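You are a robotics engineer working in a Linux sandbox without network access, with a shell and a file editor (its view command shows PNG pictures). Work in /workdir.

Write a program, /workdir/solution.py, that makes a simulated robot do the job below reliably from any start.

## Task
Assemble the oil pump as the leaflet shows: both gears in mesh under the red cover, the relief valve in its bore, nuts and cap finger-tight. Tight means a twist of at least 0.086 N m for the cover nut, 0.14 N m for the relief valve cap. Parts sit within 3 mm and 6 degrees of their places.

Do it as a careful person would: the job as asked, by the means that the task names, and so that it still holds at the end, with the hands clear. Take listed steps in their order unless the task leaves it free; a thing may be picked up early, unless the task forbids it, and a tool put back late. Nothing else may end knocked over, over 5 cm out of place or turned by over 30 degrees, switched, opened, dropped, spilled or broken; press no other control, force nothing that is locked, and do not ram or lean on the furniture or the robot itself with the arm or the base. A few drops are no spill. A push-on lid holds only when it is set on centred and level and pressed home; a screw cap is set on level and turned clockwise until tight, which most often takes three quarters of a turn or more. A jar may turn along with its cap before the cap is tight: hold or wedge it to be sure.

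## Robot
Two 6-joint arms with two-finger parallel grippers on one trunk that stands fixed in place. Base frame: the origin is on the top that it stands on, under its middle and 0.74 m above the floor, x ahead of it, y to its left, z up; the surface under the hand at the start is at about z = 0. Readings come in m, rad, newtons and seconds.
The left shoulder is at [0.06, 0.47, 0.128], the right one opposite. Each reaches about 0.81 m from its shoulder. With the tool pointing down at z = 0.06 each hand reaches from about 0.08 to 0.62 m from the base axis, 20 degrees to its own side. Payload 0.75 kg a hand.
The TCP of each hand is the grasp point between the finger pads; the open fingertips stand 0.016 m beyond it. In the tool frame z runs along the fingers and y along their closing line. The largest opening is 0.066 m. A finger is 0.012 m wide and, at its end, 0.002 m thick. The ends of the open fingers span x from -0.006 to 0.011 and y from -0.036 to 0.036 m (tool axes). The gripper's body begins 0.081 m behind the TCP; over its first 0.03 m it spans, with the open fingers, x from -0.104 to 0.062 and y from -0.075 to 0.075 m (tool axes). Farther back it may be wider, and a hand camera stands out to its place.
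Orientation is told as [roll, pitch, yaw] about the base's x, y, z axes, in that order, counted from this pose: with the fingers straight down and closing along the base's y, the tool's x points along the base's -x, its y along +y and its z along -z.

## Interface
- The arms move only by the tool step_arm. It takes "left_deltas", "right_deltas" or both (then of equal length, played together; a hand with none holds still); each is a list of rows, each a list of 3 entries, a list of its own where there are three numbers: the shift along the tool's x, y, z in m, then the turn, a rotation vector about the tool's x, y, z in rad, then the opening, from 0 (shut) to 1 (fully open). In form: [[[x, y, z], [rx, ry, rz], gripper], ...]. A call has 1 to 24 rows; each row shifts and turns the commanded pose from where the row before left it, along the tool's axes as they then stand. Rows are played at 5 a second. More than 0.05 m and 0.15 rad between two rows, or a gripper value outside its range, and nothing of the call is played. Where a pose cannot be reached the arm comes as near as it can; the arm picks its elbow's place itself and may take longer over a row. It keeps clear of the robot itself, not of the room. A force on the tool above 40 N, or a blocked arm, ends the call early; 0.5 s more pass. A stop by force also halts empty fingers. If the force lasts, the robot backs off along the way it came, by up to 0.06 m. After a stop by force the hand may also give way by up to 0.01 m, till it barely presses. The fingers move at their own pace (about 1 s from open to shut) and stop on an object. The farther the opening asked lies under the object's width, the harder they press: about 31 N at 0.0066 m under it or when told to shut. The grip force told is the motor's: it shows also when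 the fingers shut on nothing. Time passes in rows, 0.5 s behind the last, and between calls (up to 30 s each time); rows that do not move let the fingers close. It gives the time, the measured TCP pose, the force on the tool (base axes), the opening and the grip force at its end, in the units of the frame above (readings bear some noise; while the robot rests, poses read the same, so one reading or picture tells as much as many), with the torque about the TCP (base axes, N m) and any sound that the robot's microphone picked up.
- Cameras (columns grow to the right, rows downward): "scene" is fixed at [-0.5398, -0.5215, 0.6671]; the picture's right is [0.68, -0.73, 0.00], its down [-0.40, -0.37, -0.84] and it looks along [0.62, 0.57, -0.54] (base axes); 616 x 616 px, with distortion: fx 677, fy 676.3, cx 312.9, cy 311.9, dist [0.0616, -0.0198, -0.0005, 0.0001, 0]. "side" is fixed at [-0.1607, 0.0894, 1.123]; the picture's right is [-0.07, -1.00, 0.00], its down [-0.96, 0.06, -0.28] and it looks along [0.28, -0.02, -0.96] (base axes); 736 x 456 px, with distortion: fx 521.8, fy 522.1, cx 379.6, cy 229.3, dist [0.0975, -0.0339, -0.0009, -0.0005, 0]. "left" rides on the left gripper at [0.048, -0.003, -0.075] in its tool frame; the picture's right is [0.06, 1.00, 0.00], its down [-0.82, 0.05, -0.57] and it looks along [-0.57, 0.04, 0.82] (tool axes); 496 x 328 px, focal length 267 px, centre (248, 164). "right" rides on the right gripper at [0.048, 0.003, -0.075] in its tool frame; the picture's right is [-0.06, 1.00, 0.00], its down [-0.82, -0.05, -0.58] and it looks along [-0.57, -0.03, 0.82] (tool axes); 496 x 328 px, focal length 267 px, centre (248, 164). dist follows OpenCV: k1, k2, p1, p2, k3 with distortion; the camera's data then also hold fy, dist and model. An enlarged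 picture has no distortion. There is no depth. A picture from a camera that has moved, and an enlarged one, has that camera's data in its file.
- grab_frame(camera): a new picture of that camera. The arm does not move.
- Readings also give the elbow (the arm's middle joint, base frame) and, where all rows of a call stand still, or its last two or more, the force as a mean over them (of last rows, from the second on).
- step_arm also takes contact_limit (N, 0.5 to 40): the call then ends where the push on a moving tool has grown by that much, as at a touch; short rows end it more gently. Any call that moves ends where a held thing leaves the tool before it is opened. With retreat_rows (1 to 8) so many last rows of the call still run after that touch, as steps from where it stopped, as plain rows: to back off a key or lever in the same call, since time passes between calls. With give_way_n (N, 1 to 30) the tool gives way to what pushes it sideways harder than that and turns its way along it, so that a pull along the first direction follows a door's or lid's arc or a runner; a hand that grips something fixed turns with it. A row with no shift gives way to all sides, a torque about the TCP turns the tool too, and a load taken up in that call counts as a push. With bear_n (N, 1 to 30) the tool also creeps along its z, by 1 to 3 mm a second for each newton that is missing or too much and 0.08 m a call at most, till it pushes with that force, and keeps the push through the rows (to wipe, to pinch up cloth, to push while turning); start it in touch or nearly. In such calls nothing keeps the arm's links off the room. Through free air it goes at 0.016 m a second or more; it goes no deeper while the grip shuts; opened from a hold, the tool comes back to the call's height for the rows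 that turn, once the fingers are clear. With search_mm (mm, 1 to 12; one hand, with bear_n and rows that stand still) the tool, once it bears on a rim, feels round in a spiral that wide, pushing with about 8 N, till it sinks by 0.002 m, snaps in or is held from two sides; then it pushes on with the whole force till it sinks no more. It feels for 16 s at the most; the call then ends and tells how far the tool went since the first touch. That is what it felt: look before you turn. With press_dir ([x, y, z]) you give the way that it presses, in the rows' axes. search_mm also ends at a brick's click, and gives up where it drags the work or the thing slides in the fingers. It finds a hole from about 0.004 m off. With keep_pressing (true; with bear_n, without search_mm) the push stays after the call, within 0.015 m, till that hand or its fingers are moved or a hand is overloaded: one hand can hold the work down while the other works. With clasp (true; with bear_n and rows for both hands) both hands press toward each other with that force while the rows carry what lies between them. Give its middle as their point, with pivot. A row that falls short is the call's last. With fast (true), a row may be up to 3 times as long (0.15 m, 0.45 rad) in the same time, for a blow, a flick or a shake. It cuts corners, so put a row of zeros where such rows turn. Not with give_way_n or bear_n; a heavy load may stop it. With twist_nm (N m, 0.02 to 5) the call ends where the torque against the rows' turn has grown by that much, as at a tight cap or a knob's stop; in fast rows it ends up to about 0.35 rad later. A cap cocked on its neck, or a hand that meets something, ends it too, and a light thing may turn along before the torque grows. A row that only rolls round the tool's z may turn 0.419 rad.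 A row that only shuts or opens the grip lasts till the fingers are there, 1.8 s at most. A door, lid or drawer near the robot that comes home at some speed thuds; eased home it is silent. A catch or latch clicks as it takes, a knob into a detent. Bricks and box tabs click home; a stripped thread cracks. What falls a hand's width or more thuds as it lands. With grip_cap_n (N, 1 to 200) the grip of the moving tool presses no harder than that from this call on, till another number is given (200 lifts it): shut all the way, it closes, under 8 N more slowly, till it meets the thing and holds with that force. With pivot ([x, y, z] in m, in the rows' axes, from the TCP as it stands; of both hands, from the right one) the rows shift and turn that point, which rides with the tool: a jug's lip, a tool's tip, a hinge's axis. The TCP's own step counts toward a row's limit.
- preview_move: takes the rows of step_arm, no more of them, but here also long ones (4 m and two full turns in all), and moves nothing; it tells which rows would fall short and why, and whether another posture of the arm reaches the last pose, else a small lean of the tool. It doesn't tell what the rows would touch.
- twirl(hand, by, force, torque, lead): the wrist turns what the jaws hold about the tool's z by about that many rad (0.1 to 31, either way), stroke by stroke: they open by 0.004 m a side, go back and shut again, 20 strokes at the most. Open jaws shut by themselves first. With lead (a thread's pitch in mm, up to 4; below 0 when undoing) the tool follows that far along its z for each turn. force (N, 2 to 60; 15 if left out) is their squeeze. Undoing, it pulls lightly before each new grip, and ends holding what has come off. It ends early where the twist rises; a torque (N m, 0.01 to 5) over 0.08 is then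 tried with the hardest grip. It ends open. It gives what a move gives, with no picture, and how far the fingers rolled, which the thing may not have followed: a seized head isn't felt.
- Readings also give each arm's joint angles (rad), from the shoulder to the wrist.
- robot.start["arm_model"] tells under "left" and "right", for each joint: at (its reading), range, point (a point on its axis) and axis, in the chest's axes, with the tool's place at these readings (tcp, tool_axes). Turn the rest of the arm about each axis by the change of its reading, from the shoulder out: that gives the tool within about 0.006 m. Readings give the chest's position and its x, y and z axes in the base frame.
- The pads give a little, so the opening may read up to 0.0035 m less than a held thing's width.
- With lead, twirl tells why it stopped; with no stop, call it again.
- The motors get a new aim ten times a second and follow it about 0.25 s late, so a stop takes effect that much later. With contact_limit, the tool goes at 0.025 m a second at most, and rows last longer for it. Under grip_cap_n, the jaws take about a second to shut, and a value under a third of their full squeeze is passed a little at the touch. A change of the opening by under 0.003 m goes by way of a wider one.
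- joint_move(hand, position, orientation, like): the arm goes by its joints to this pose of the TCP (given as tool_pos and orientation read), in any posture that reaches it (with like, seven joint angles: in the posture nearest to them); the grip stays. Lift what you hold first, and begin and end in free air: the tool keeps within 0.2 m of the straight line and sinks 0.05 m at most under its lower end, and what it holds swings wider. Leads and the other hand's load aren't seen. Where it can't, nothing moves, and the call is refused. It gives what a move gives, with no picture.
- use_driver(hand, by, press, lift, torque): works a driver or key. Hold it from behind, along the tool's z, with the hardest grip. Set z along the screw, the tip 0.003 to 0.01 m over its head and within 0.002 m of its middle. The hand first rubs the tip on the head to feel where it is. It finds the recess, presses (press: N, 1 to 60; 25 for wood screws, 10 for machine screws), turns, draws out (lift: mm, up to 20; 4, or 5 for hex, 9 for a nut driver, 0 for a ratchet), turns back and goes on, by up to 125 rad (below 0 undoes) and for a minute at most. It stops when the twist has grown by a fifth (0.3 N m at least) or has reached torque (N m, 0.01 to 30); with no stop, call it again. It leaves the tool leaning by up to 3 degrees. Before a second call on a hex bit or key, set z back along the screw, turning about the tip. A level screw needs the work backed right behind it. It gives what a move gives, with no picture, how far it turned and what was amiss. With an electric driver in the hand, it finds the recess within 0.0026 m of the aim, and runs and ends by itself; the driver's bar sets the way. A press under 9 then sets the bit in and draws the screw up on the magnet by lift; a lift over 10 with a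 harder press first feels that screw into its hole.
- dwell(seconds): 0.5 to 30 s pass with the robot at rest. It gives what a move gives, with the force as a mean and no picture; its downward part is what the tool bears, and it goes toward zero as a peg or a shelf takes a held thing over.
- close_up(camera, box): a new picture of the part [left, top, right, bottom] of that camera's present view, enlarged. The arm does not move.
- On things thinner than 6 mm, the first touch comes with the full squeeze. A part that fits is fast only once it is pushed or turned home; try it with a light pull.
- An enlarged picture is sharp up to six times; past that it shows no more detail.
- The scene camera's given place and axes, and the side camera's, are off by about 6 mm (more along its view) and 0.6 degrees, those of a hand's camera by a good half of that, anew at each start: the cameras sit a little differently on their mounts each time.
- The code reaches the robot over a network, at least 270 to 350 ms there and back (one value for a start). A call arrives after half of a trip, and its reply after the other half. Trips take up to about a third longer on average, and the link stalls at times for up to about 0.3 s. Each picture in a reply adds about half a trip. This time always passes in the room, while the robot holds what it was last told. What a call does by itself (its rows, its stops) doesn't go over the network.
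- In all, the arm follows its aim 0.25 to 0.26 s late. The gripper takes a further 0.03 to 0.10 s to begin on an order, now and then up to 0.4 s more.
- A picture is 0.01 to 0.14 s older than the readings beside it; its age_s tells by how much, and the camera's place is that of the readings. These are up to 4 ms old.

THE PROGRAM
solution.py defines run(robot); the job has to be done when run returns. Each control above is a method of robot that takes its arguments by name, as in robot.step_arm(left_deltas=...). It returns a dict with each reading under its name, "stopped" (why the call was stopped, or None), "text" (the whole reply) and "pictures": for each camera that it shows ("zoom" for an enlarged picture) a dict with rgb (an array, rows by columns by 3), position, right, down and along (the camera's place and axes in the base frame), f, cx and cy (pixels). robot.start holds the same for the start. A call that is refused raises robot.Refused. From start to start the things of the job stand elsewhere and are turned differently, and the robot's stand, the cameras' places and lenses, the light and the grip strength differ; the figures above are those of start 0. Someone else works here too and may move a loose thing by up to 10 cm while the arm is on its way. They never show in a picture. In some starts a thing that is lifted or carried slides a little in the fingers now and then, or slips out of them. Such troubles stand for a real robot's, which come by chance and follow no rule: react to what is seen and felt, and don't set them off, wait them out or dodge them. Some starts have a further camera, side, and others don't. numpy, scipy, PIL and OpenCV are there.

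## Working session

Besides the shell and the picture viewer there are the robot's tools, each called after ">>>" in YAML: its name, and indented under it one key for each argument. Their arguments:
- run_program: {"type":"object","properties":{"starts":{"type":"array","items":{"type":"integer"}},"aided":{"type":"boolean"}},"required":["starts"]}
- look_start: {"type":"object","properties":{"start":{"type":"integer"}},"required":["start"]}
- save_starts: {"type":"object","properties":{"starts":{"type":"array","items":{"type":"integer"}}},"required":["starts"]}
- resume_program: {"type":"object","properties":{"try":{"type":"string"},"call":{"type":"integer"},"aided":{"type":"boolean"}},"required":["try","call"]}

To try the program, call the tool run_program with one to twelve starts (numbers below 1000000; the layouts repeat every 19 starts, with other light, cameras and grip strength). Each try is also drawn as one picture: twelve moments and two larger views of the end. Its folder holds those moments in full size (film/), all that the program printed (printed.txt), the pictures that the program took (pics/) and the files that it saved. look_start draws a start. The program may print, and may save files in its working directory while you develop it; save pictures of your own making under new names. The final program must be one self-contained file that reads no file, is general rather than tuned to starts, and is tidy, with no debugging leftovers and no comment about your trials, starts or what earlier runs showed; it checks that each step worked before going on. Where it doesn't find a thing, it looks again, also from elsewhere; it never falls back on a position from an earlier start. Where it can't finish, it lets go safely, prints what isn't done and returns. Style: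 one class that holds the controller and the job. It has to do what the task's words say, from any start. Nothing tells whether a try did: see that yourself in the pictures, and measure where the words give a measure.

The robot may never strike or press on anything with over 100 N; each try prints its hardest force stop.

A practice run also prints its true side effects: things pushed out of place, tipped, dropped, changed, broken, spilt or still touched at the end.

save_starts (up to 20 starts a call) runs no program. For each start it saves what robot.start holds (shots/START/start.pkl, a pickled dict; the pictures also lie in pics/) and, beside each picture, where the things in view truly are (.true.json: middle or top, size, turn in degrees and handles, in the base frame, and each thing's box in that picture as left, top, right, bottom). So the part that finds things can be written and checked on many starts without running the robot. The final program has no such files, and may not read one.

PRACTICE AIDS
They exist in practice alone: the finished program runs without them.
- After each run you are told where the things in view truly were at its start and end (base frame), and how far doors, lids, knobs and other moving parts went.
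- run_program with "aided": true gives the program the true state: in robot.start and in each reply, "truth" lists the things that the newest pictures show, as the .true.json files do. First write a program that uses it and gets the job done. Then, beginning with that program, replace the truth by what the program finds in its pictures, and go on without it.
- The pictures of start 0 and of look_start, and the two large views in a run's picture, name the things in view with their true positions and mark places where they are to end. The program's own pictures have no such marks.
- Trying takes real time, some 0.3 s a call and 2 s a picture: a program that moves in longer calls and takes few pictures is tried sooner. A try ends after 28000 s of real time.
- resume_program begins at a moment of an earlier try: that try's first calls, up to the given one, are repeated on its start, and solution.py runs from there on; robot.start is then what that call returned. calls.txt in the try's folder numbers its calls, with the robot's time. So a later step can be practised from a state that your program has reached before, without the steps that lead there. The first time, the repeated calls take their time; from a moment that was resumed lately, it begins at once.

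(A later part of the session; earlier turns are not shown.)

>>> run_program:
  starts: [309883,209,211,214,216,219,222,223,227,220]
  aided: true

```text
start 309883: the program ran to its end; ended at 612 s after 333 calls; force stops 0; side effects: none; picture: runs/044_start309883/film.png
truly, at the start (base frame, m): oil pump body middle [0.193, 0.005, 0.039], turned 12.0 degrees; drive gear middle [0.279, 0.379, 0.035], turned -128.0 degrees; idler gear middle [0.101, 0.198, 0.025], turned -76.0 degrees; pump cover middle [0.101, 0.289, 0.013], turned 7.0 degrees; relief plunger middle [0.258, 0.131, 0.018], turned -104.0 degrees; relief spring middle [0.041, -0.094, 0.014], turned 72.0 degrees; cover nut middle [-0.003, -0.216, 0.006], turned -84.0 degrees; cover nut middle [0.099, -0.126, 0.006], turned 53.0 degrees; relief valve cap middle [0.275, -0.154, 0.017], turned -123.0 degrees; leaflet middle [0.455, 0.107, 0.133], turned -91.0 degrees; duct tape middle [0.5, -0.35, 0.024], turned -78.0 degrees
truly, at the end (base frame, m): oil pump body middle [0.192, 0.006, 0.039], turned 12.0 degrees; drive gear middle [0.178, -0.009, 0.047], turned -138.0 degrees; idler gear middle [0.212, -0.002, 0.037], turned -179.0 degrees; pump cover middle [0.195, -0.006, 0.061], turned 12.0 degrees; relief plunger middle [0.185, 0.044, 0.052], turned -60.0 degrees; relief spring middle [0.185, 0.044, 0.062], turned 59.0 degrees; cover nut middle [0.243, 0.005, 0.075], turned -4.0 degrees; cover nut middle [0.099, -0.126, 0.006], turned 53.0 degrees; relief valve cap middle [0.185, 0.043, 0.071], turned 57.0 degrees; duct tape middle [0.5, -0.35, 0.024], turned -78.0 degrees; leaflet middle [0.455, 0.107, 0.133], turned -91.0 degrees
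The oil pump is assembled.

start 209: the program ran to its end; ended at 609 s after 322 calls; force stops 0; side effects: none; picture: runs/044_start209/film.png
truly, at the start (base frame, m): oil pump body middle [0.149, -0.045, 0.039], turned 102.0 degrees; drive gear middle [0.022, 0.153, 0.035], turned -53.0 degrees; idler gear middle [0.085, 0.231, 0.025], turned 46.0 degrees; pump cover middle [0.136, 0.121, 0.013], turned -46.0 degrees; relief plunger middle [0.048, -0.053, 0.018], turned 72.0 degrees; relief spring middle [0.148, -0.169, 0.014], turned 110.0 degrees; cover nut middle [0.16, -0.221, 0.006], turned 169.0 degrees; cover nut middle [0.317, -0.23, 0.006], turned -13.0 degrees; relief valve cap middle [0.047, -0.245, 0.017], turned 1.0 degrees; duct tape middle [0.5, -0.45, 0.024], turned -78.0 degrees; leaflet middle [0.423, 0.072, 0.133], turned -98.0 degrees
truly, at the end (base frame, m): oil pump body middle [0.149, -0.045, 0.039], turned 102.0 degrees; drive gear middle [0.164, -0.06, 0.047], turned 87.0 degrees; idler gear middle [0.157, -0.026, 0.037], turned 62.0 degrees; pump cover middle [0.161, -0.043, 0.061], turned 102.0 degrees; relief plunger middle [0.112, -0.053, 0.052], turned 143.0 degrees; relief spring middle [0.111, -0.052, 0.062], turned 65.0 degrees; cover nut middle [0.16, -0.221, 0.006], turned 169.0 degrees; cover nut middle [0.151, 0.005, 0.075], turned 177.0 degrees; relief valve cap middle [0.112, -0.053, 0.071], turned -94.0 degrees; duct tape middle [0.5, -0.45, 0.024], turned -78.0 degrees; leaflet middle [0.43, 0.072, 0.133], turned -97.0 degrees
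The oil pump is assembled.

start 211: the program ran to its end; ended at 588 s after 316 calls; force stops 0; side effects: none; picture: runs/044_start211/film.png
truly, at the start (base frame, m): oil pump body middle [0.203, -0.011, 0.039], turned 114.0 degrees; drive gear middle [0.118, -0.195, 0.035], turned -60.0 degrees; idler gear middle [0.182, 0.279, 0.025], turned -38.0 degrees; pump cover middle [0.092, 0.167, 0.013], turned -32.0 degrees; relief plunger middle [0.318, -0.403, 0.018], turned -127.0 degrees; relief spring middle [0.215, -0.137, 0.014], turned 153.0 degrees; cover nut middle [0.05, -0.103, 0.006], turned 62.0 degrees; cover nut middle [0.067, -0.255, 0.006], turned -72.0 degrees; relief valve cap middle [0.274, -0.124, 0.017], turned -3.0 degrees; leaflet middle [0.44, -0.085, 0.133], turned -92.0 degrees; duct tape middle [0.5, -0.45, 0.024], turned -78.0 degrees
truly, at the end (base frame, m): oil pump body middle [0.203, -0.011, 0.039], turned 114.0 degrees; drive gear middle [0.22, -0.023, 0.047], turned -66.0 degrees; idler gear middle [0.206, 0.009, 0.037], turned -48.0 degrees; pump cover middle [0.214, -0.007, 0.061], turned 114.0 degrees; relief plunger middle [0.168, -0.026, 0.052], turned -148.0 degrees; relief spring middle [0.168, -0.026, 0.062], turned 100.0 degrees; cover nut middle [0.193, 0.038, 0.075], turned 69.0 degrees; cover nut middle [0.067, -0.255, 0.006], turned -72.0 degrees; relief valve cap middle [0.168, -0.027, 0.071], turned -141.0 degrees; duct tape middle [0.5, -0.45, 0.024], turned -78.0 degrees; leaflet middle [0.44, -0.085, 0.133], turned -92.0 degrees
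The oil pump is assembled.

start 214: the program ran to its end; ended at 781 s after 338 calls; force stops 0; side effects: none; picture: runs/044_start214/film.png
truly, at the start (base frame, m): oil pump body middle [0.181, 0.042, 0.039], turned -132.0 degrees; drive gear middle [0.188, 0.178, 0.035], turned -6.0 degrees; idler gear middle [0.003, 0.226, 0.025], turned 106.0 degrees; pump cover middle [0.101, 0.254, 0.013], turned 74.0 degrees; relief plunger middle [0.118, -0.206, 0.018], turned 131.0 degrees; relief spring middle [0.033, -0.115, 0.014], turned 91.0 degrees; cover nut middle [0.225, -0.075, 0.006], turned 115.0 degrees; cover nut middle [0.068, -0.33, 0.006], turned 70.0 degrees; relief valve cap middle [0.126, -0.101, 0.017], turned 77.0 degrees; leaflet middle [0.436, 0.095, 0.133], turned -89.0 degrees; duct tape middle [0.5, -0.35, 0.024], turned -78.0 degrees
truly, at the end (base frame, m): oil pump body middle [0.185, 0.046, 0.039], turned -132.0 degrees; drive gear middle [0.188, 0.067, 0.047], turned -28.0 degrees; idler gear middle [0.165, 0.041, 0.037], turned -110.0 degrees; pump cover middle [0.081, 0.155, 0.011], turned 89.0 degrees; relief plunger middle [0.118, -0.206, 0.018], turned 131.0 degrees; relief spring middle [0.033, -0.115, 0.014], turned 91.0 degrees; cover nut middle [0.225, -0.075, 0.006], turned 115.0 degrees; cover nut middle [0.068, -0.33, 0.006], turned 70.0 degrees; relief valve cap middle [0.126, -0.101, 0.017], turned 77.0 degrees; duct tape middle [0.5, -0.35, 0.024], turned -78.0 degrees; leaflet middle [0.436, 0.095, 0.133], turned -89.0 degrees
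Not done: cover, nut, plunger, spring, cap; time.
RuntimeError('time')

start 216: the program ran to its end; ended at 633 s after 351 calls; force stops 0; side effects: none; picture: runs/044_start216/film.png
truly, at the start (base frame, m): oil pump body middle [0.124, 0.108, 0.039], turned -84.0 degrees; drive gear middle [0.103, -0.03, 0.035], turned -17.0 degrees; idler gear middle [0.249, 0.239, 0.025], turned 165.0 degrees; pump cover middle [0.046, 0.316, 0.013], turned -1.0 degrees; relief plunger middle [0.32, -0.282, 0.018], turned -134.0 degrees; relief spring middle [0.297, 0.083, 0.014], turned 173.0 degrees; cover nut middle [0.142, -0.159, 0.006], turned -72.0 degrees; cover nut middle [0.183, -0.017, 0.006], turned 153.0 degrees; relief valve cap middle [0.233, -0.088, 0.017], turned -20.0 degrees; leaflet middle [0.432, 0.009, 0.133], turned -93.0 degrees; duct tape middle [0.5, -0.35, 0.024], turned -78.0 degrees
truly, at the end (base frame, m): oil pump body middle [0.124, 0.107, 0.039], turned -84.0 degrees; drive gear middle [0.111, 0.123, 0.047], turned -85.0 degrees; idler gear middle [0.114, 0.088, 0.037], turned -102.0 degrees; pump cover middle [0.112, 0.105, 0.061], turned -84.0 degrees; relief plunger middle [0.163, 0.111, 0.052], turned 156.0 degrees; relief spring middle [0.164, 0.111, 0.062], turned -172.0 degrees; cover nut middle [0.142, -0.159, 0.006], turned -72.0 degrees; cover nut middle [0.117, 0.057, 0.075], turned -55.0 degrees; relief valve cap middle [0.162, 0.111, 0.071], turned -159.0 degrees; duct tape middle [0.5, -0.35, 0.024], turned -78.0 degrees
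The oil pump is assembled.

start 219: the program ran to its end; ended at 830 s after 340 calls; force stops 0; side effects: none; picture: runs/044_start219/film.png
truly, at the start (base frame, m): oil pump body middle [0.172, 0.052, 0.039], turned -84.0 degrees; drive gear middle [0.111, 0.313, 0.02], turned 88.0 degrees; idler gear middle [0.313, 0.318, 0.025], turned 16.0 degrees; pump cover middle [0.079, 0.215, 0.013], turned 165.0 degrees; relief plunger middle [0.028, -0.277, 0.018], turned -177.0 degrees; relief spring middle [0.207, -0.072, 0.014], turned -75.0 degrees; cover nut middle [0.052, -0.096, 0.006], turned 31.0 degrees; cover nut middle [0.157, -0.234, 0.006], turned -33.0 degrees; relief valve cap middle [0.109, -0.349, 0.017], turned 127.0 degrees; leaflet middle [0.382, -0.086, 0.133], turned -89.0 degrees; duct tape middle [0.5, -0.4, 0.024], turned -78.0 degrees
truly, at the end (base frame, m): oil pump body middle [0.171, 0.054, 0.039], turned -84.0 degrees; drive gear middle [0.158, 0.069, 0.047], turned 24.0 degrees; idler gear middle [0.162, 0.035, 0.037], turned 115.0 degrees; pump cover middle [0.16, 0.052, 0.061], turned -84.0 degrees; relief plunger middle [0.118, -0.06, 0.007], turned 90.0 degrees; relief spring middle [0.207, -0.07, 0.014], turned -75.0 degrees; cover nut middle [0.052, -0.096, 0.006], turned 31.0 degrees; cover nut middle [0.165, 0.004, 0.075], turned -39.0 degrees; relief valve cap middle [0.109, -0.349, 0.017], turned 127.0 degrees; leaflet middle [0.382, -0.086, 0.133], turned -89.0 degrees
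Not done: plunger, spring, cap; time.
RuntimeError('time')

start 222: the program ran to its end; ended at 793 s after 323 calls; force stops 0; side effects: oil nut0 is still touched; picture: runs/044_start222/film.png
truly, at the start (base frame, m): oil pump body middle [0.224, -0.1, 0.039], turned 79.0 degrees; drive gear middle [0.074, -0.065, 0.035], turned 68.0 degrees; idler gear middle [0.267, 0.253, 0.025], turned -91.0 degrees; pump cover middle [0.032, 0.268, 0.013], turned -39.0 degrees; relief plunger middle [0.105, -0.329, 0.018], turned 62.0 degrees; relief spring middle [0.214, -0.339, 0.014], turned -39.0 degrees; cover nut middle [0.265, -0.236, 0.006], turned 64.0 degrees; cover nut middle [0.004, -0.285, 0.006], turned 52.0 degrees; relief valve cap middle [0.111, -0.194, 0.017], turned -174.0 degrees; duct tape middle [0.5, -0.45, 0.024], turned -78.0 degrees; leaflet middle [0.431, -0.05, 0.133], turned -94.0 degrees
truly, at the end (base frame, m): oil pump body middle [0.224, -0.099, 0.039], turned 79.0 degrees; drive gear middle [0.232, -0.119, 0.047], turned 169.0 degrees; idler gear middle [0.238, -0.084, 0.037], turned -137.0 degrees; pump cover middle [0.235, -0.102, 0.061], turned 79.0 degrees; relief plunger middle [0.105, -0.329, 0.018], turned 62.0 degrees; relief spring middle [0.214, -0.339, 0.014], turned -39.0 degrees; cover nut middle [0.286, -0.178, 0.031], turned -135.0 degrees; cover nut middle [0.004, -0.285, 0.006], turned 52.0 degrees; relief valve cap middle [0.111, -0.194, 0.017], turned -174.0 degrees; leaflet middle [0.432, -0.05, 0.133], turned -94.0 degrees; duct tape middle [0.5, -0.45, 0.024], turned -78.0 degrees
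Not done: nut, plunger, spring, cap; time.
RuntimeError('time')

start 223: the program ran to its end; ended at 809 s after 425 calls; force stops 0; side effects: none; picture: runs/044_start223/film.png
truly, at the start (base frame, m): oil pump body middle [0.144, -0.109, 0.039], turned -71.0 degrees; drive gear middle [0.149, 0.015, 0.035], turned 153.0 degrees; idler gear middle [0.252, 0.035, 0.025], turned 119.0 degrees; pump cover middle [0.014, 0.268, 0.013], turned -47.0 degrees; relief plunger middle [0.249, -0.228, 0.018], turned 92.0 degrees; relief spring middle [0.046, -0.32, 0.014], turned 60.0 degrees; cover nut middle [0.17, -0.35, 0.006], turned -70.0 degrees; cover nut middle [0.02, -0.124, 0.006], turned -176.0 degrees; relief valve cap middle [0.153, -0.276, 0.017], turned 54.0 degrees; duct tape middle [0.5, -0.45, 0.024], turned -78.0 degrees; leaflet middle [0.403, -0.001, 0.133], turned -90.0 degrees
truly, at the end (base frame, m): oil pump body middle [0.144, -0.109, 0.039], turned -71.0 degrees; drive gear middle [0.128, -0.096, 0.047], turned 123.0 degrees; idler gear middle [0.139, -0.129, 0.037], turned 40.0 degrees; pump cover middle [0.134, -0.113, 0.061], turned -71.0 degrees; relief plunger middle [0.181, -0.096, 0.052], turned 106.0 degrees; relief spring middle [0.182, -0.096, 0.062], turned 155.0 degrees; cover nut middle [0.149, -0.159, 0.075], turned -11.0 degrees; cover nut middle [0.02, -0.124, 0.006], turned -176.0 degrees; relief valve cap middle [0.181, -0.097, 0.071], turned 3.0 degrees; duct tape middle [0.5, -0.45, 0.024], turned -78.0 degrees
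The oil pump is assembled.

start 227: the program ran to its end; ended at 956 s after 457 calls; force stops 0; side effects: none; picture: runs/044_start227/film.png
truly, at the start (base frame, m): oil pump body middle [0.236, 0.107, 0.039], turned 83.0 degrees; drive gear middle [0.107, -0.017, 0.035], turned 92.0 degrees; idler gear middle [0.221, 0.411, 0.025], turned -96.0 degrees; pump cover middle [0.049, 0.327, 0.013], turned 33.0 degrees; relief plunger middle [0.135, -0.1, 0.018], turned 71.0 degrees; relief spring middle [-0.001, -0.163, 0.014], turned 48.0 degrees; cover nut middle [0.241, -0.292, 0.006], turned 48.0 degrees; cover nut middle [0.089, -0.251, 0.006], turned 167.0 degrees; relief valve cap middle [0.116, -0.341, 0.017], turned 83.0 degrees; leaflet middle [0.416, 0.158, 0.133], turned -90.0 degrees; duct tape middle [0.5, -0.35, 0.024], turned -78.0 degrees
truly, at the end (base frame, m): oil pump body middle [0.236, 0.108, 0.039], turned 84.0 degrees; drive gear middle [0.246, 0.09, 0.047], turned -147.0 degrees; idler gear middle [0.25, 0.124, 0.037], turned -172.0 degrees; pump cover middle [0.248, 0.107, 0.061], turned 83.0 degrees; relief plunger middle [0.198, 0.113, 0.052], turned 22.0 degrees; relief spring middle [0.198, 0.112, 0.062], turned -89.0 degrees; cover nut middle [0.253, 0.156, 0.075], turned 98.0 degrees; cover nut middle [0.089, -0.251, 0.006], turned 167.0 degrees; relief valve cap middle [0.198, 0.113, 0.071], turned 98.0 degrees; duct tape middle [0.5, -0.35, 0.024], turned -78.0 degrees; leaflet middle [0.416, 0.158, 0.133], turned -90.0 degrees
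The oil pump is assembled.

start 220: the program ran to its end; ended at 771 s after 393 calls; force stops 0; side effects: none; picture: runs/044_start220/film.png
truly, at the start (base frame, m): oil pump body middle [0.203, -0.097, 0.039], turned -161.0 degrees; drive gear middle [0.278, 0.298, 0.035], turned 143.0 degrees; idler gear middle [0.203, 0.023, 0.025], turned 164.0 degrees; pump cover middle [0.039, 0.247, 0.013], turned 92.0 degrees; relief plunger middle [0.107, 0.082, 0.018], turned -33.0 degrees; relief spring middle [0.174, -0.326, 0.014], turned 67.0 degrees; cover nut middle [0.172, -0.228, 0.006], turned 131.0 degrees; cover nut middle [0.096, -0.2, 0.006], turned 173.0 degrees; relief valve cap middle [0.016, -0.151, 0.017], turned 121.0 degrees; duct tape middle [0.5, -0.45, 0.024], turned -78.0 degrees; leaflet middle [0.444, -0.047, 0.133], turned -104.0 degrees
truly, at the end (base frame, m): oil pump body middle [0.203, -0.097, 0.039], turned -161.0 degrees; drive gear middle [0.215, -0.08, 0.047], turned -40.0 degrees; idler gear middle [0.182, -0.092, 0.037], turned -10.0 degrees; pump cover middle [0.199, -0.086, 0.061], turned -161.0 degrees; relief plunger middle [0.216, -0.133, 0.052], turned 125.0 degrees; relief spring middle [0.216, -0.133, 0.062], turned 121.0 degrees; cover nut middle [0.172, -0.228, 0.006], turned 131.0 degrees; cover nut middle [0.153, -0.102, 0.075], turned 154.0 degrees; relief valve cap middle [0.215, -0.133, 0.071], turned -145.0 degrees; duct tape middle [0.5, -0.45, 0.024], turned -78.0 degrees; leaflet middle [0.444, -0.047, 0.133], turned -104.0 degrees
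The oil pump is assembled.
```

```bash
cd /workdir && cp tmp/good_042.py solution.py; for s in 309883 209 211 214 216 219 220 222 223 227; do echo "== $s"; grep -h "SETBACK\|INDUCE\|ROOM -\|FIRST\|PUT DOWN" runs/044_start$s/log.txt | cut -c1-110 | head -14; done; sed -n '/PLAN cover/,$p' runs/044_start214/log.txt | grep -v "settle\|lower" | cut -c1-170 | head -32
```

```text
== 309883
0:0/0 FIRST [np.str_('idler'), np.str_('plunger')]
91:198/333 INDUCED idler [334.45 120.44   0.  ] 40 0.0
91:198/333 SETBACK induced
202:387/497 INDUCED plunger [349.45 255.17   0.  ] 1 0.0
202:387/497 SETBACK induced
217:414/524 PUT DOWN plunger 0 [140.   100.01   0.  ]
== 209
0:0/0 FIRST [np.str_('spring'), np.str_('idler')]
96:219/366 INDUCED idler [320.12 135.9    0.  ] 25 0.0
96:219/366 SETBACK induced
147:301/482 SETBACK the cover was not where it had been
249:476/668 INDUCED spring [308.69 -89.45   0.  ] 1 0.0
249:476/668 SETBACK induced
== 211
0:0/0 FIRST [np.str_('spring'), np.str_('plunger')]
195:379/513 INDUCED plunger [ 328.16 -155.3     0.  ] 1 0.0
195:379/513 SETBACK induced
245:458/586 INDUCED spring [ 333.13 -110.44    0.  ] 25 0.0
245:458/586 SETBACK induced
== 214
0:0/0 FIRST [np.str_('plunger'), np.str_('nut')]
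116:239/396 SETBACK the left arm was stopped: stopped in row 18 (left hand): the held thing left the tool; the
157:331/567 SETBACK the cover did not go in
194:436/824 SETBACK the cover did not go in
194:436/826 PUT DOWN cover 10 [152.1  155.82   9.99]
223:520/889 SETBACK the fingers did not close well on the cover
228:532/898 SETBACK the cover calls for another grip
241:557/915 SETBACK the fingers did not close well on the cover
268:631/1022 SETBACK the cover did not go in
268:631/1024 PUT DOWN cover 0 [ 80. 160.   0.]
303:707/1103 SETBACK the fingers did not close well on the cover
314:727/1117 SETBACK the fingers did not close well on the cover
317:735/1123 SETBACK the cover calls for another grip
327:758/1136 SETBACK the fingers did not close well on the cover
== 216
0:0/0 FIRST [np.str_('cap'), np.str_('plunger')]
184:365/518 INDUCED plunger [ 324.79 -148.09    0.  ] 1 0.0
184:365/518 SETBACK induced
301:548/746 INDUCED cap [331.13  76.91   0.  ] 1 0.0
301:548/746 SETBACK induced
== 219
0:0/0 FIRST [np.str_('cap'), np.str_('plunger')]
50:143/306 SETBACK the drive calls for another grip
62:164/328 PUT DOWN drive 90 [ 62.38 150.53  19.77]
78:207/365 SETBACK the drive calls for another grip
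83:229/383 SETBACK the drive calls for another grip
96:267/481 PUT DOWN drive 44 [ 58.8  132.24   3.67]
267:640/949 INDUCED plunger [287.27 -73.3    0.  ] 40 0.0
267:640/949 SETBACK induced
294:691/1013 SETBACK the plunger calls for another grip
305:718/1037 SETBACK the fingers did not close well on the plunger
317:741/1071 SETBACK the plunger was not where it had been
330:788/1121 PUT DOWN plunger 90 [101.38 -59.99   6.8 ]
== 220
0:0/0 FIRST [np.str_('plunger'), np.str_('nut')]
85:189/315 SETBACK the idler was not where it had been
128:281/409 SETBACK the left arm was stopped: stopped in row 10 (left hand): the held thing left the tool; the
183:380/504 NOINDUCE nut
220:446/569 INDUCED plunger [327.29 -94.96   0.  ] 25 0.0
220:446/569 SETBACK induced
235:474/612 PUT DOWN plunger 90 [ 89.3  -83.87   6.85]
257:520/660 PUT DOWN plunger 0 [ 100.   -219.99    0.  ]
340:673/823 SETBACK the cap has left the fingers
354:697/844 SETBACK the cap has left the fingers
== 222
0:0/0 FIRST [np.str_('nut'), np.str_('idler')]
93:206/325 INDUCED idler [338.16 151.02   0.  ] 1 0.0
93:206/325 SETBACK induced
276:610/952 INDUCED nut [ 322.34 -163.69    0.  ] 25 0.0
276:610/952 SETBACK induced
284:635/974 SETBACK a pose is out of the reach of the right arm
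292:654/991 SETBACK a pose is out of the reach of the right arm
299:682/1013 SETBACK the nut calls for another grip
302:720/1073 SETBACK a pose is out of the reach of the right arm
307:737/1088 SETBACK a pose is out of the reach of the right arm
323:792/1218 PUT DOWN nut 180 [ 159.99 -160.     11.  ]
323:792/1224 PUT DOWN nut 180 [ 159.99 -160.     11.  ]
== 223
0:0/0 FIRST [np.str_('plunger'), np.str_('cap')]
53:128/274 SETBACK the drive was not where it had been
68:175/308 PUT DOWN drive 44 [218.79 -27.76   3.67]
92:231/353 PUT DOWN drive 0 [  80. -220.    0.]
172:369/466 PUT DOWN cover 0 [ 80. 140.   0.]
269:524/608 INDUCED plunger [295.89 -74.86   0.  ] 25 0.0
269:524/608 SETBACK induced
284:550/645 PUT DOWN plunger 0 [  80.   -199.99    0.  ]
378:721/800 INDUCED cap [288.95 -74.88   0.  ] 1 0.0
378:721/800 SETBACK induced
== 227
0:0/0 FIRST [np.str_('cap'), np.str_('spring')]
148:348/573 PUT DOWN nut 0 [179.99   0.     0.  ]
237:514/728 INDUCED spring [311.21  -3.13   0.  ] 40 0.0
237:514/728 SETBACK induced
256:556/799 PUT DOWN spring 90 [147.    27.88   5.06]
281:613/846 PUT DOWN spring 0 [ 80. 180.   0.]
300:657/882 SETBACK the spring was not where it had been
344:737/943 INDUCED cap [302.91  -3.2    0.  ] 25 0.0
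344:737/943 SETBACK induced
363:780/973 PUT DOWN cap 15 [236.19 -17.8    3.49]
365:788/978 SETBACK the left arm was stopped: stopped in row 1 (left hand): the held thing left the tool; the 
411:869/1071 PUT DOWN cap 0 [140.  40.   0.]
105:215/381 PLAN cover left 0.0 lean 0.0 direct True
105:215/381 ROOM 18.0
106:223/383 travel left 4 [ 98.98 254.79  86.4 ] [-0.76  0.39 -0.73  0.13  0.06  0.49]
107:223/385 #46 look_cover share 0.982 437 T [ 99.58 255.98   0.3 ] yaw 74.7 tilt 0.0 lm 0
109:226/387 #47 look_cover share 0.98 446 T [ 99.51 255.96   0.18] yaw 74.5 tilt 0.0 lm 0
112:232/390 gap 55.9 force 29.6
113:232/391     TRUE cover [100. 254.   0.] 74.0 0
113:232/391 hold change [-0.21 -0.33  0.15 -0.14 -0.12 -0.14] gap 55.9
113:232/391 #48 held_cover share 0.94 450 T [ 99.13 255.84   0.03] yaw 74.7 tilt 0.2 lm None
115:234/393     TRUE cover [100. 256.  23.] 75.0 0
115:234/393 hold change [-0.05  0.02  0.07 -0.06 -0.03 -0.  ] gap 55.9
115:234/393 #49 held_cover share 0.931 448 T [ 98.88 257.49  23.37] yaw 74.7 tilt 0.2 lm None
116:239/396 SETBACK the left arm was stopped: stopped in row 18 (left hand): the held thing left the tool; the commanded pose is now the measured one
119:245/399 SEARCH cover
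120:245/399     TRUE cover [153. 154. -13.] 165.0 170
121:245/403 #50 found_cover share 0.615 576 T [151.57 156.41  10.3 ] yaw -15.1 tilt 11.0 lm None
121:245/403 found by left [0.46 0.61 0.96 2.5 ]
121:245/408 PLAN cover left 0.0 lean 0.0 direct True
121:245/408 ROOM 4.927
121:245/408 ANCHOR left [ 3.    8.82 -5.87 -0.16  4.49  2.96]
123:252/410 travel left 4 [167.66 145.94  94.42] [ 0.82 -0.36 -0.95  0.25  0.19  0.05]
124:252/414 #51 look_cover share 0.627 450 T [151.83 156.33  10.51] yaw -15.1 tilt 11.0 lm None
126:256/418 #52 look_cover share 0.583 448 T [152.17 156.25   9.97] yaw -15.3 tilt 10.4 lm None
128:260/420 gap 55.9 force 29.7
129:260/440 hold change [-0.04 -0.43 -0.05  0.66 -0.04 -0.17] gap 55.9
129:260/440 #53 held_cover share 0.514 451 T [152.1  155.82   9.99] yaw -15.1 tilt 10.2 lm None
131:269/446     TRUE cover [156. 154.   9.] 165.0 169
131:269/465 hold change [ 0.   -0.03  0.01  0.23  0.06  0.01] gap 55.9
131:269/465 #54 held_cover share 0.525 451 T [154.26 155.49  31.39] yaw -15.1 tilt 10.7 lm None
132:283/473 travel left 4 [168.49  47.67 128.39] [-0.29 -0.61  0.63  0.03 -0.06 -0.28]
133:283/474     TRUE cover [173.  50.  97.] 49.0 179
133:283/487 hold change [-0.05  0.01 -0.03 -0.06 -0.15  0.02] gap 55.9
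```

```bash
cd /workdir && sed -n 170,200p src/b_shapes.py; sed -n 250,286p src/b_shapes.py; sed -n 145,205p src/c_view.py; ls runs/044_start214/pics | sed -n 60,90p | tr '\n' ' '; sed -n 1,30p t57.py; python3 - <<'E'
import cv2,numpy as np
a=[cv2.imread('runs/044_start214/'+n) for n in ('v047_look_cover.jpg','v050_found_cover.jpg','v051_look_cover.jpg','v052_look_cover.jpg')]
a=[cv2.resize(x,(640,424)) for x in a]
cv2.imwrite('tmp/m.png',np.vstack([np.hstack(a[:2]),np.hstack(a[2:])]))
E
```

```text
    return s


def cover_shape():
    s = Shape('red', 59, 2 * np.pi, 1.4)
    s.fill(HOUSING, 0, COVER_Z)
    s.loop(HOUSING, 0)
    s.loop(HOUSING, COVER_Z)
    s.spacing = 0.8
    for radius, x in ((4.7, STUD_X), (4.7, -STUD_X), (7, -POCKET_X)):
        s.bore(ring(radius, x), 0)
        s.loop(ring(radius, x), COVER_Z)
    for x in (STUD_X, -STUD_X):
        s.rod(9, 0, COVER_Z, x)
    s.rod(11, COVER_Z, 24, POCKET_X)
    for radius, z in ((11, COVER_Z), (11, 24), (9, 26)):
        s.fill(ring(radius, POCKET_X), 0, z)
        s.loop(ring(radius, POCKET_X), z)
    return s


def nut_shape():
    s = Shape('brass', 10, np.pi / 3, 0.5)
    s.fill(ring(9.5), 0, 2)
    s.fill(hexagon(14), 0, 11)
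    s.bore(ring(4.5), 0)
    s.loop(ring(9.4), 0.4)
    s.loop(ring(9.5), 1.7)
    s.loop(hexagon(13.9), 2.1)
    s.loop(hexagon(13.9), 10.85)
    s.loop(ring(4.5), 11)


SHAPES = {'body': body_shape(), 'drive': gear_shape(True), 'idler': gear_shape(False),
          'cover': cover_shape(), 'nut': nut_shape(), 'plunger': plunger_shape(),
          'spring': spring_shape(), 'cap': cap_shape(),
          'gear rack': rack_shape(125, 46, 26, 34.5), 'valve rack': rack_shape(85, 29, 15, 25)}
GEARS = 'drive', 'idler'
# The tilts, in degrees, at which each kind can rest on the bench.
RESTS = {'drive': (0, 44, 90, 112), 'idler': (0, 44, 90), 'plunger': (0, 90), 'spring': (0, 90),
         'nut': (0, 105, 180), 'cap': (0, 90, 180)}


class Part:
    """A thing on the bench and what is known of it."""

    def __init__(self, kind):
        self.kind, self.shape = kind, copy.copy(SHAPES[kind])
        points = self.shape.edges[:, :3]
        if 'rack' in kind:
            points = np.vstack([points * (1, share, 1) for share in (1, 0.6, 0.2)])
        self.cloud = points[np.unique((points / 3).round(), axis=0, return_index=True)[1]]
        self.box = np.c_[points.min(0), points.max(0)]
        self.solid = Solid(corners_of(self.box))
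        self.T = None         # its pose, while that is known
        self.landmark = None  # its index in the calibration, while it stands on the bench
        self.source = None    # the pose from which it was last picked up
        self.seat = None      # its pose in the body's frame, once it is in

    def middle(self, T):
        return apply(T, self.box.mean(1))

    def resting(self, tilt, yaw):
        """Its pose at rest on the bench, with its middle over the origin."""
        T = upright(0, 0, 0, yaw) @ pose(rotation=rot(EX * tilt * DEG))
        return pose(-np.r_[self.middle(T)[:2], apply(T, self.cloud)[:, 2].min() * bool(tilt)]) @ T



class Match:
    """A fitted pose, the share of its visible edges that were found, and their number."""

    def __init__(self, T, share=0.0, count=0, information=None):
        self.T, self.share, self.count, self.information = T, share, count, information


def refine(shape, T, views, slack, spans=(2.5, 1.2, 0.6, 0.4), anchor=None):
    """Draw a pose onto the pictures' edges; slack is its leeway about the anchor pose."""
    anchor = T if anchor is None else anchor
    stiffness = np.diag(1 / np.square(slack))
    for span in spans:
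        found = []
        for view in views:
            _, points, pixels, normals = view.outline(shape, T)
            if len(points) >= 10:
                reach = max(span * view.scale(points.mean(0)), 2.5)
                offsets, strengths = view.edges_near(pixels, normals, reach)
                slopes = view.slopes(points, normals, T[:3, 3])
                found.append((slopes / reach, offsets / reach, strengths))
        if not found:
            return Match(T)
        slopes, offsets, strengths = (np.vstack(column) for column in zip(*found))
        pull, step = between(T, anchor), np.zeros(6)
        for width in (0.7, 0.5, 0.4, 0.3, 0.25, 0.25, 0.25):
            misfit = offsets - (slopes @ step)[:, None]
            weights = strengths * np.exp(-0.5 * (misfit / width) ** 2)
            weights /= (weights.sum(1, keepdims=True) + 0.15) * 8 * width ** 2
            information = slopes.T @ (slopes * weights.sum(1, keepdims=True))
            step = np.linalg.solve(information + stiffness,
                                   slopes.T @ (weights * offsets).sum(1) + stiffness @ pull)
        T = nudged(T, step)
    hits = ((np.abs(misfit) < 0.5) & (strengths > 0.15)).any(1)
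    return Match(T, hits.mean(), len(hits), information)


def locate(view, shape, T, span, turn, depth=0.0):
    """Find a shape within span mm, turn rad about its own z and depth mm in height of T."""
    turn, step = min(turn, shape.period / 2), min(2.4 / shape.reach, 0.17)
    tries = []
    for k in range(-round(turn / step), round(turn / step) + 1):
        for level in range(-round(depth / 8), round(depth / 8) + 1):
            guess = raised(T @ upright(0, 0, 0, k * step), 8 * level)
            tries.append((*view.slide(shape, guess, span, 0.9 if shape.reach > 30 else 0.5), guess))
    matches = []
    for _, shift, guess in sorted(tries, key=lambda t: -t[0])[:2]:
        guess = view.swing(apply(T, EZ * shape.height / 2), shift) @ guess
        spans = (3, 2, 1.2, 0.6, 0.4, 0.3)[shape.reach < 30:]
        matches.append(refine(shape, guess, [view], [10, 10, 10, 0.1, 0.1, 0.1], spans))
    return max(matches, key=lambda match: match.share)


def right_way_round(view, shape, match):
    """A match, or the one half a turn from it where that is clearly better."""
    if shape.period < 2 * np.pi:
        return match
    turned = locate(view, shape, match.T @ upright(0, 0, 0, np.pi), 2, 0)
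    return turned if turned.share > match.share + 0.07 else match


046_zoom.png 052_zoom.json 052_zoom.png 053_zoom.json 053_zoom.png 054_zoom.json 054_zoom.png 055_zoom.json 055_zoom.png 058_zoom.json 058_zoom.png 059_zoom.json 059_zoom.png 060_zoom.json 060_zoom.png 063_zoom.json 063_zoom.png 065_zoom.json 065_zoom.png 068_zoom.json 068_zoom.png 070_zoom.json 070_zoom.png 074_zoom.json 074_zoom.png 076_zoom.json 076_zoom.png 078_zoom.json 078_zoom.png 079_zoom.json 079_zoom.png from t56 import *
for d,c in list(cases())[int(sys.argv[1])::2]:
    j=job_at(f'{d}/state_{c}.pkl.gz'); i,t,views=j.case; part=j.bench.parts[i]
    if part.kind in GEARS: part=j.steps[2][0]
    elif part.shape.reach<15 and j.steps[2][0].seat is not None: part=j.steps[-1][0]
    else: continue
    j.show=lambda n,v,p,m:print(round(m.share,2),m.count,end=' | '); print(d,c,part.kind,end=' ')
    for k in (0,3,4):
        j.close_up=lambda *a:views[k]; T=j.scan_body(j.arms[0],part)
    print(flush=True)
```

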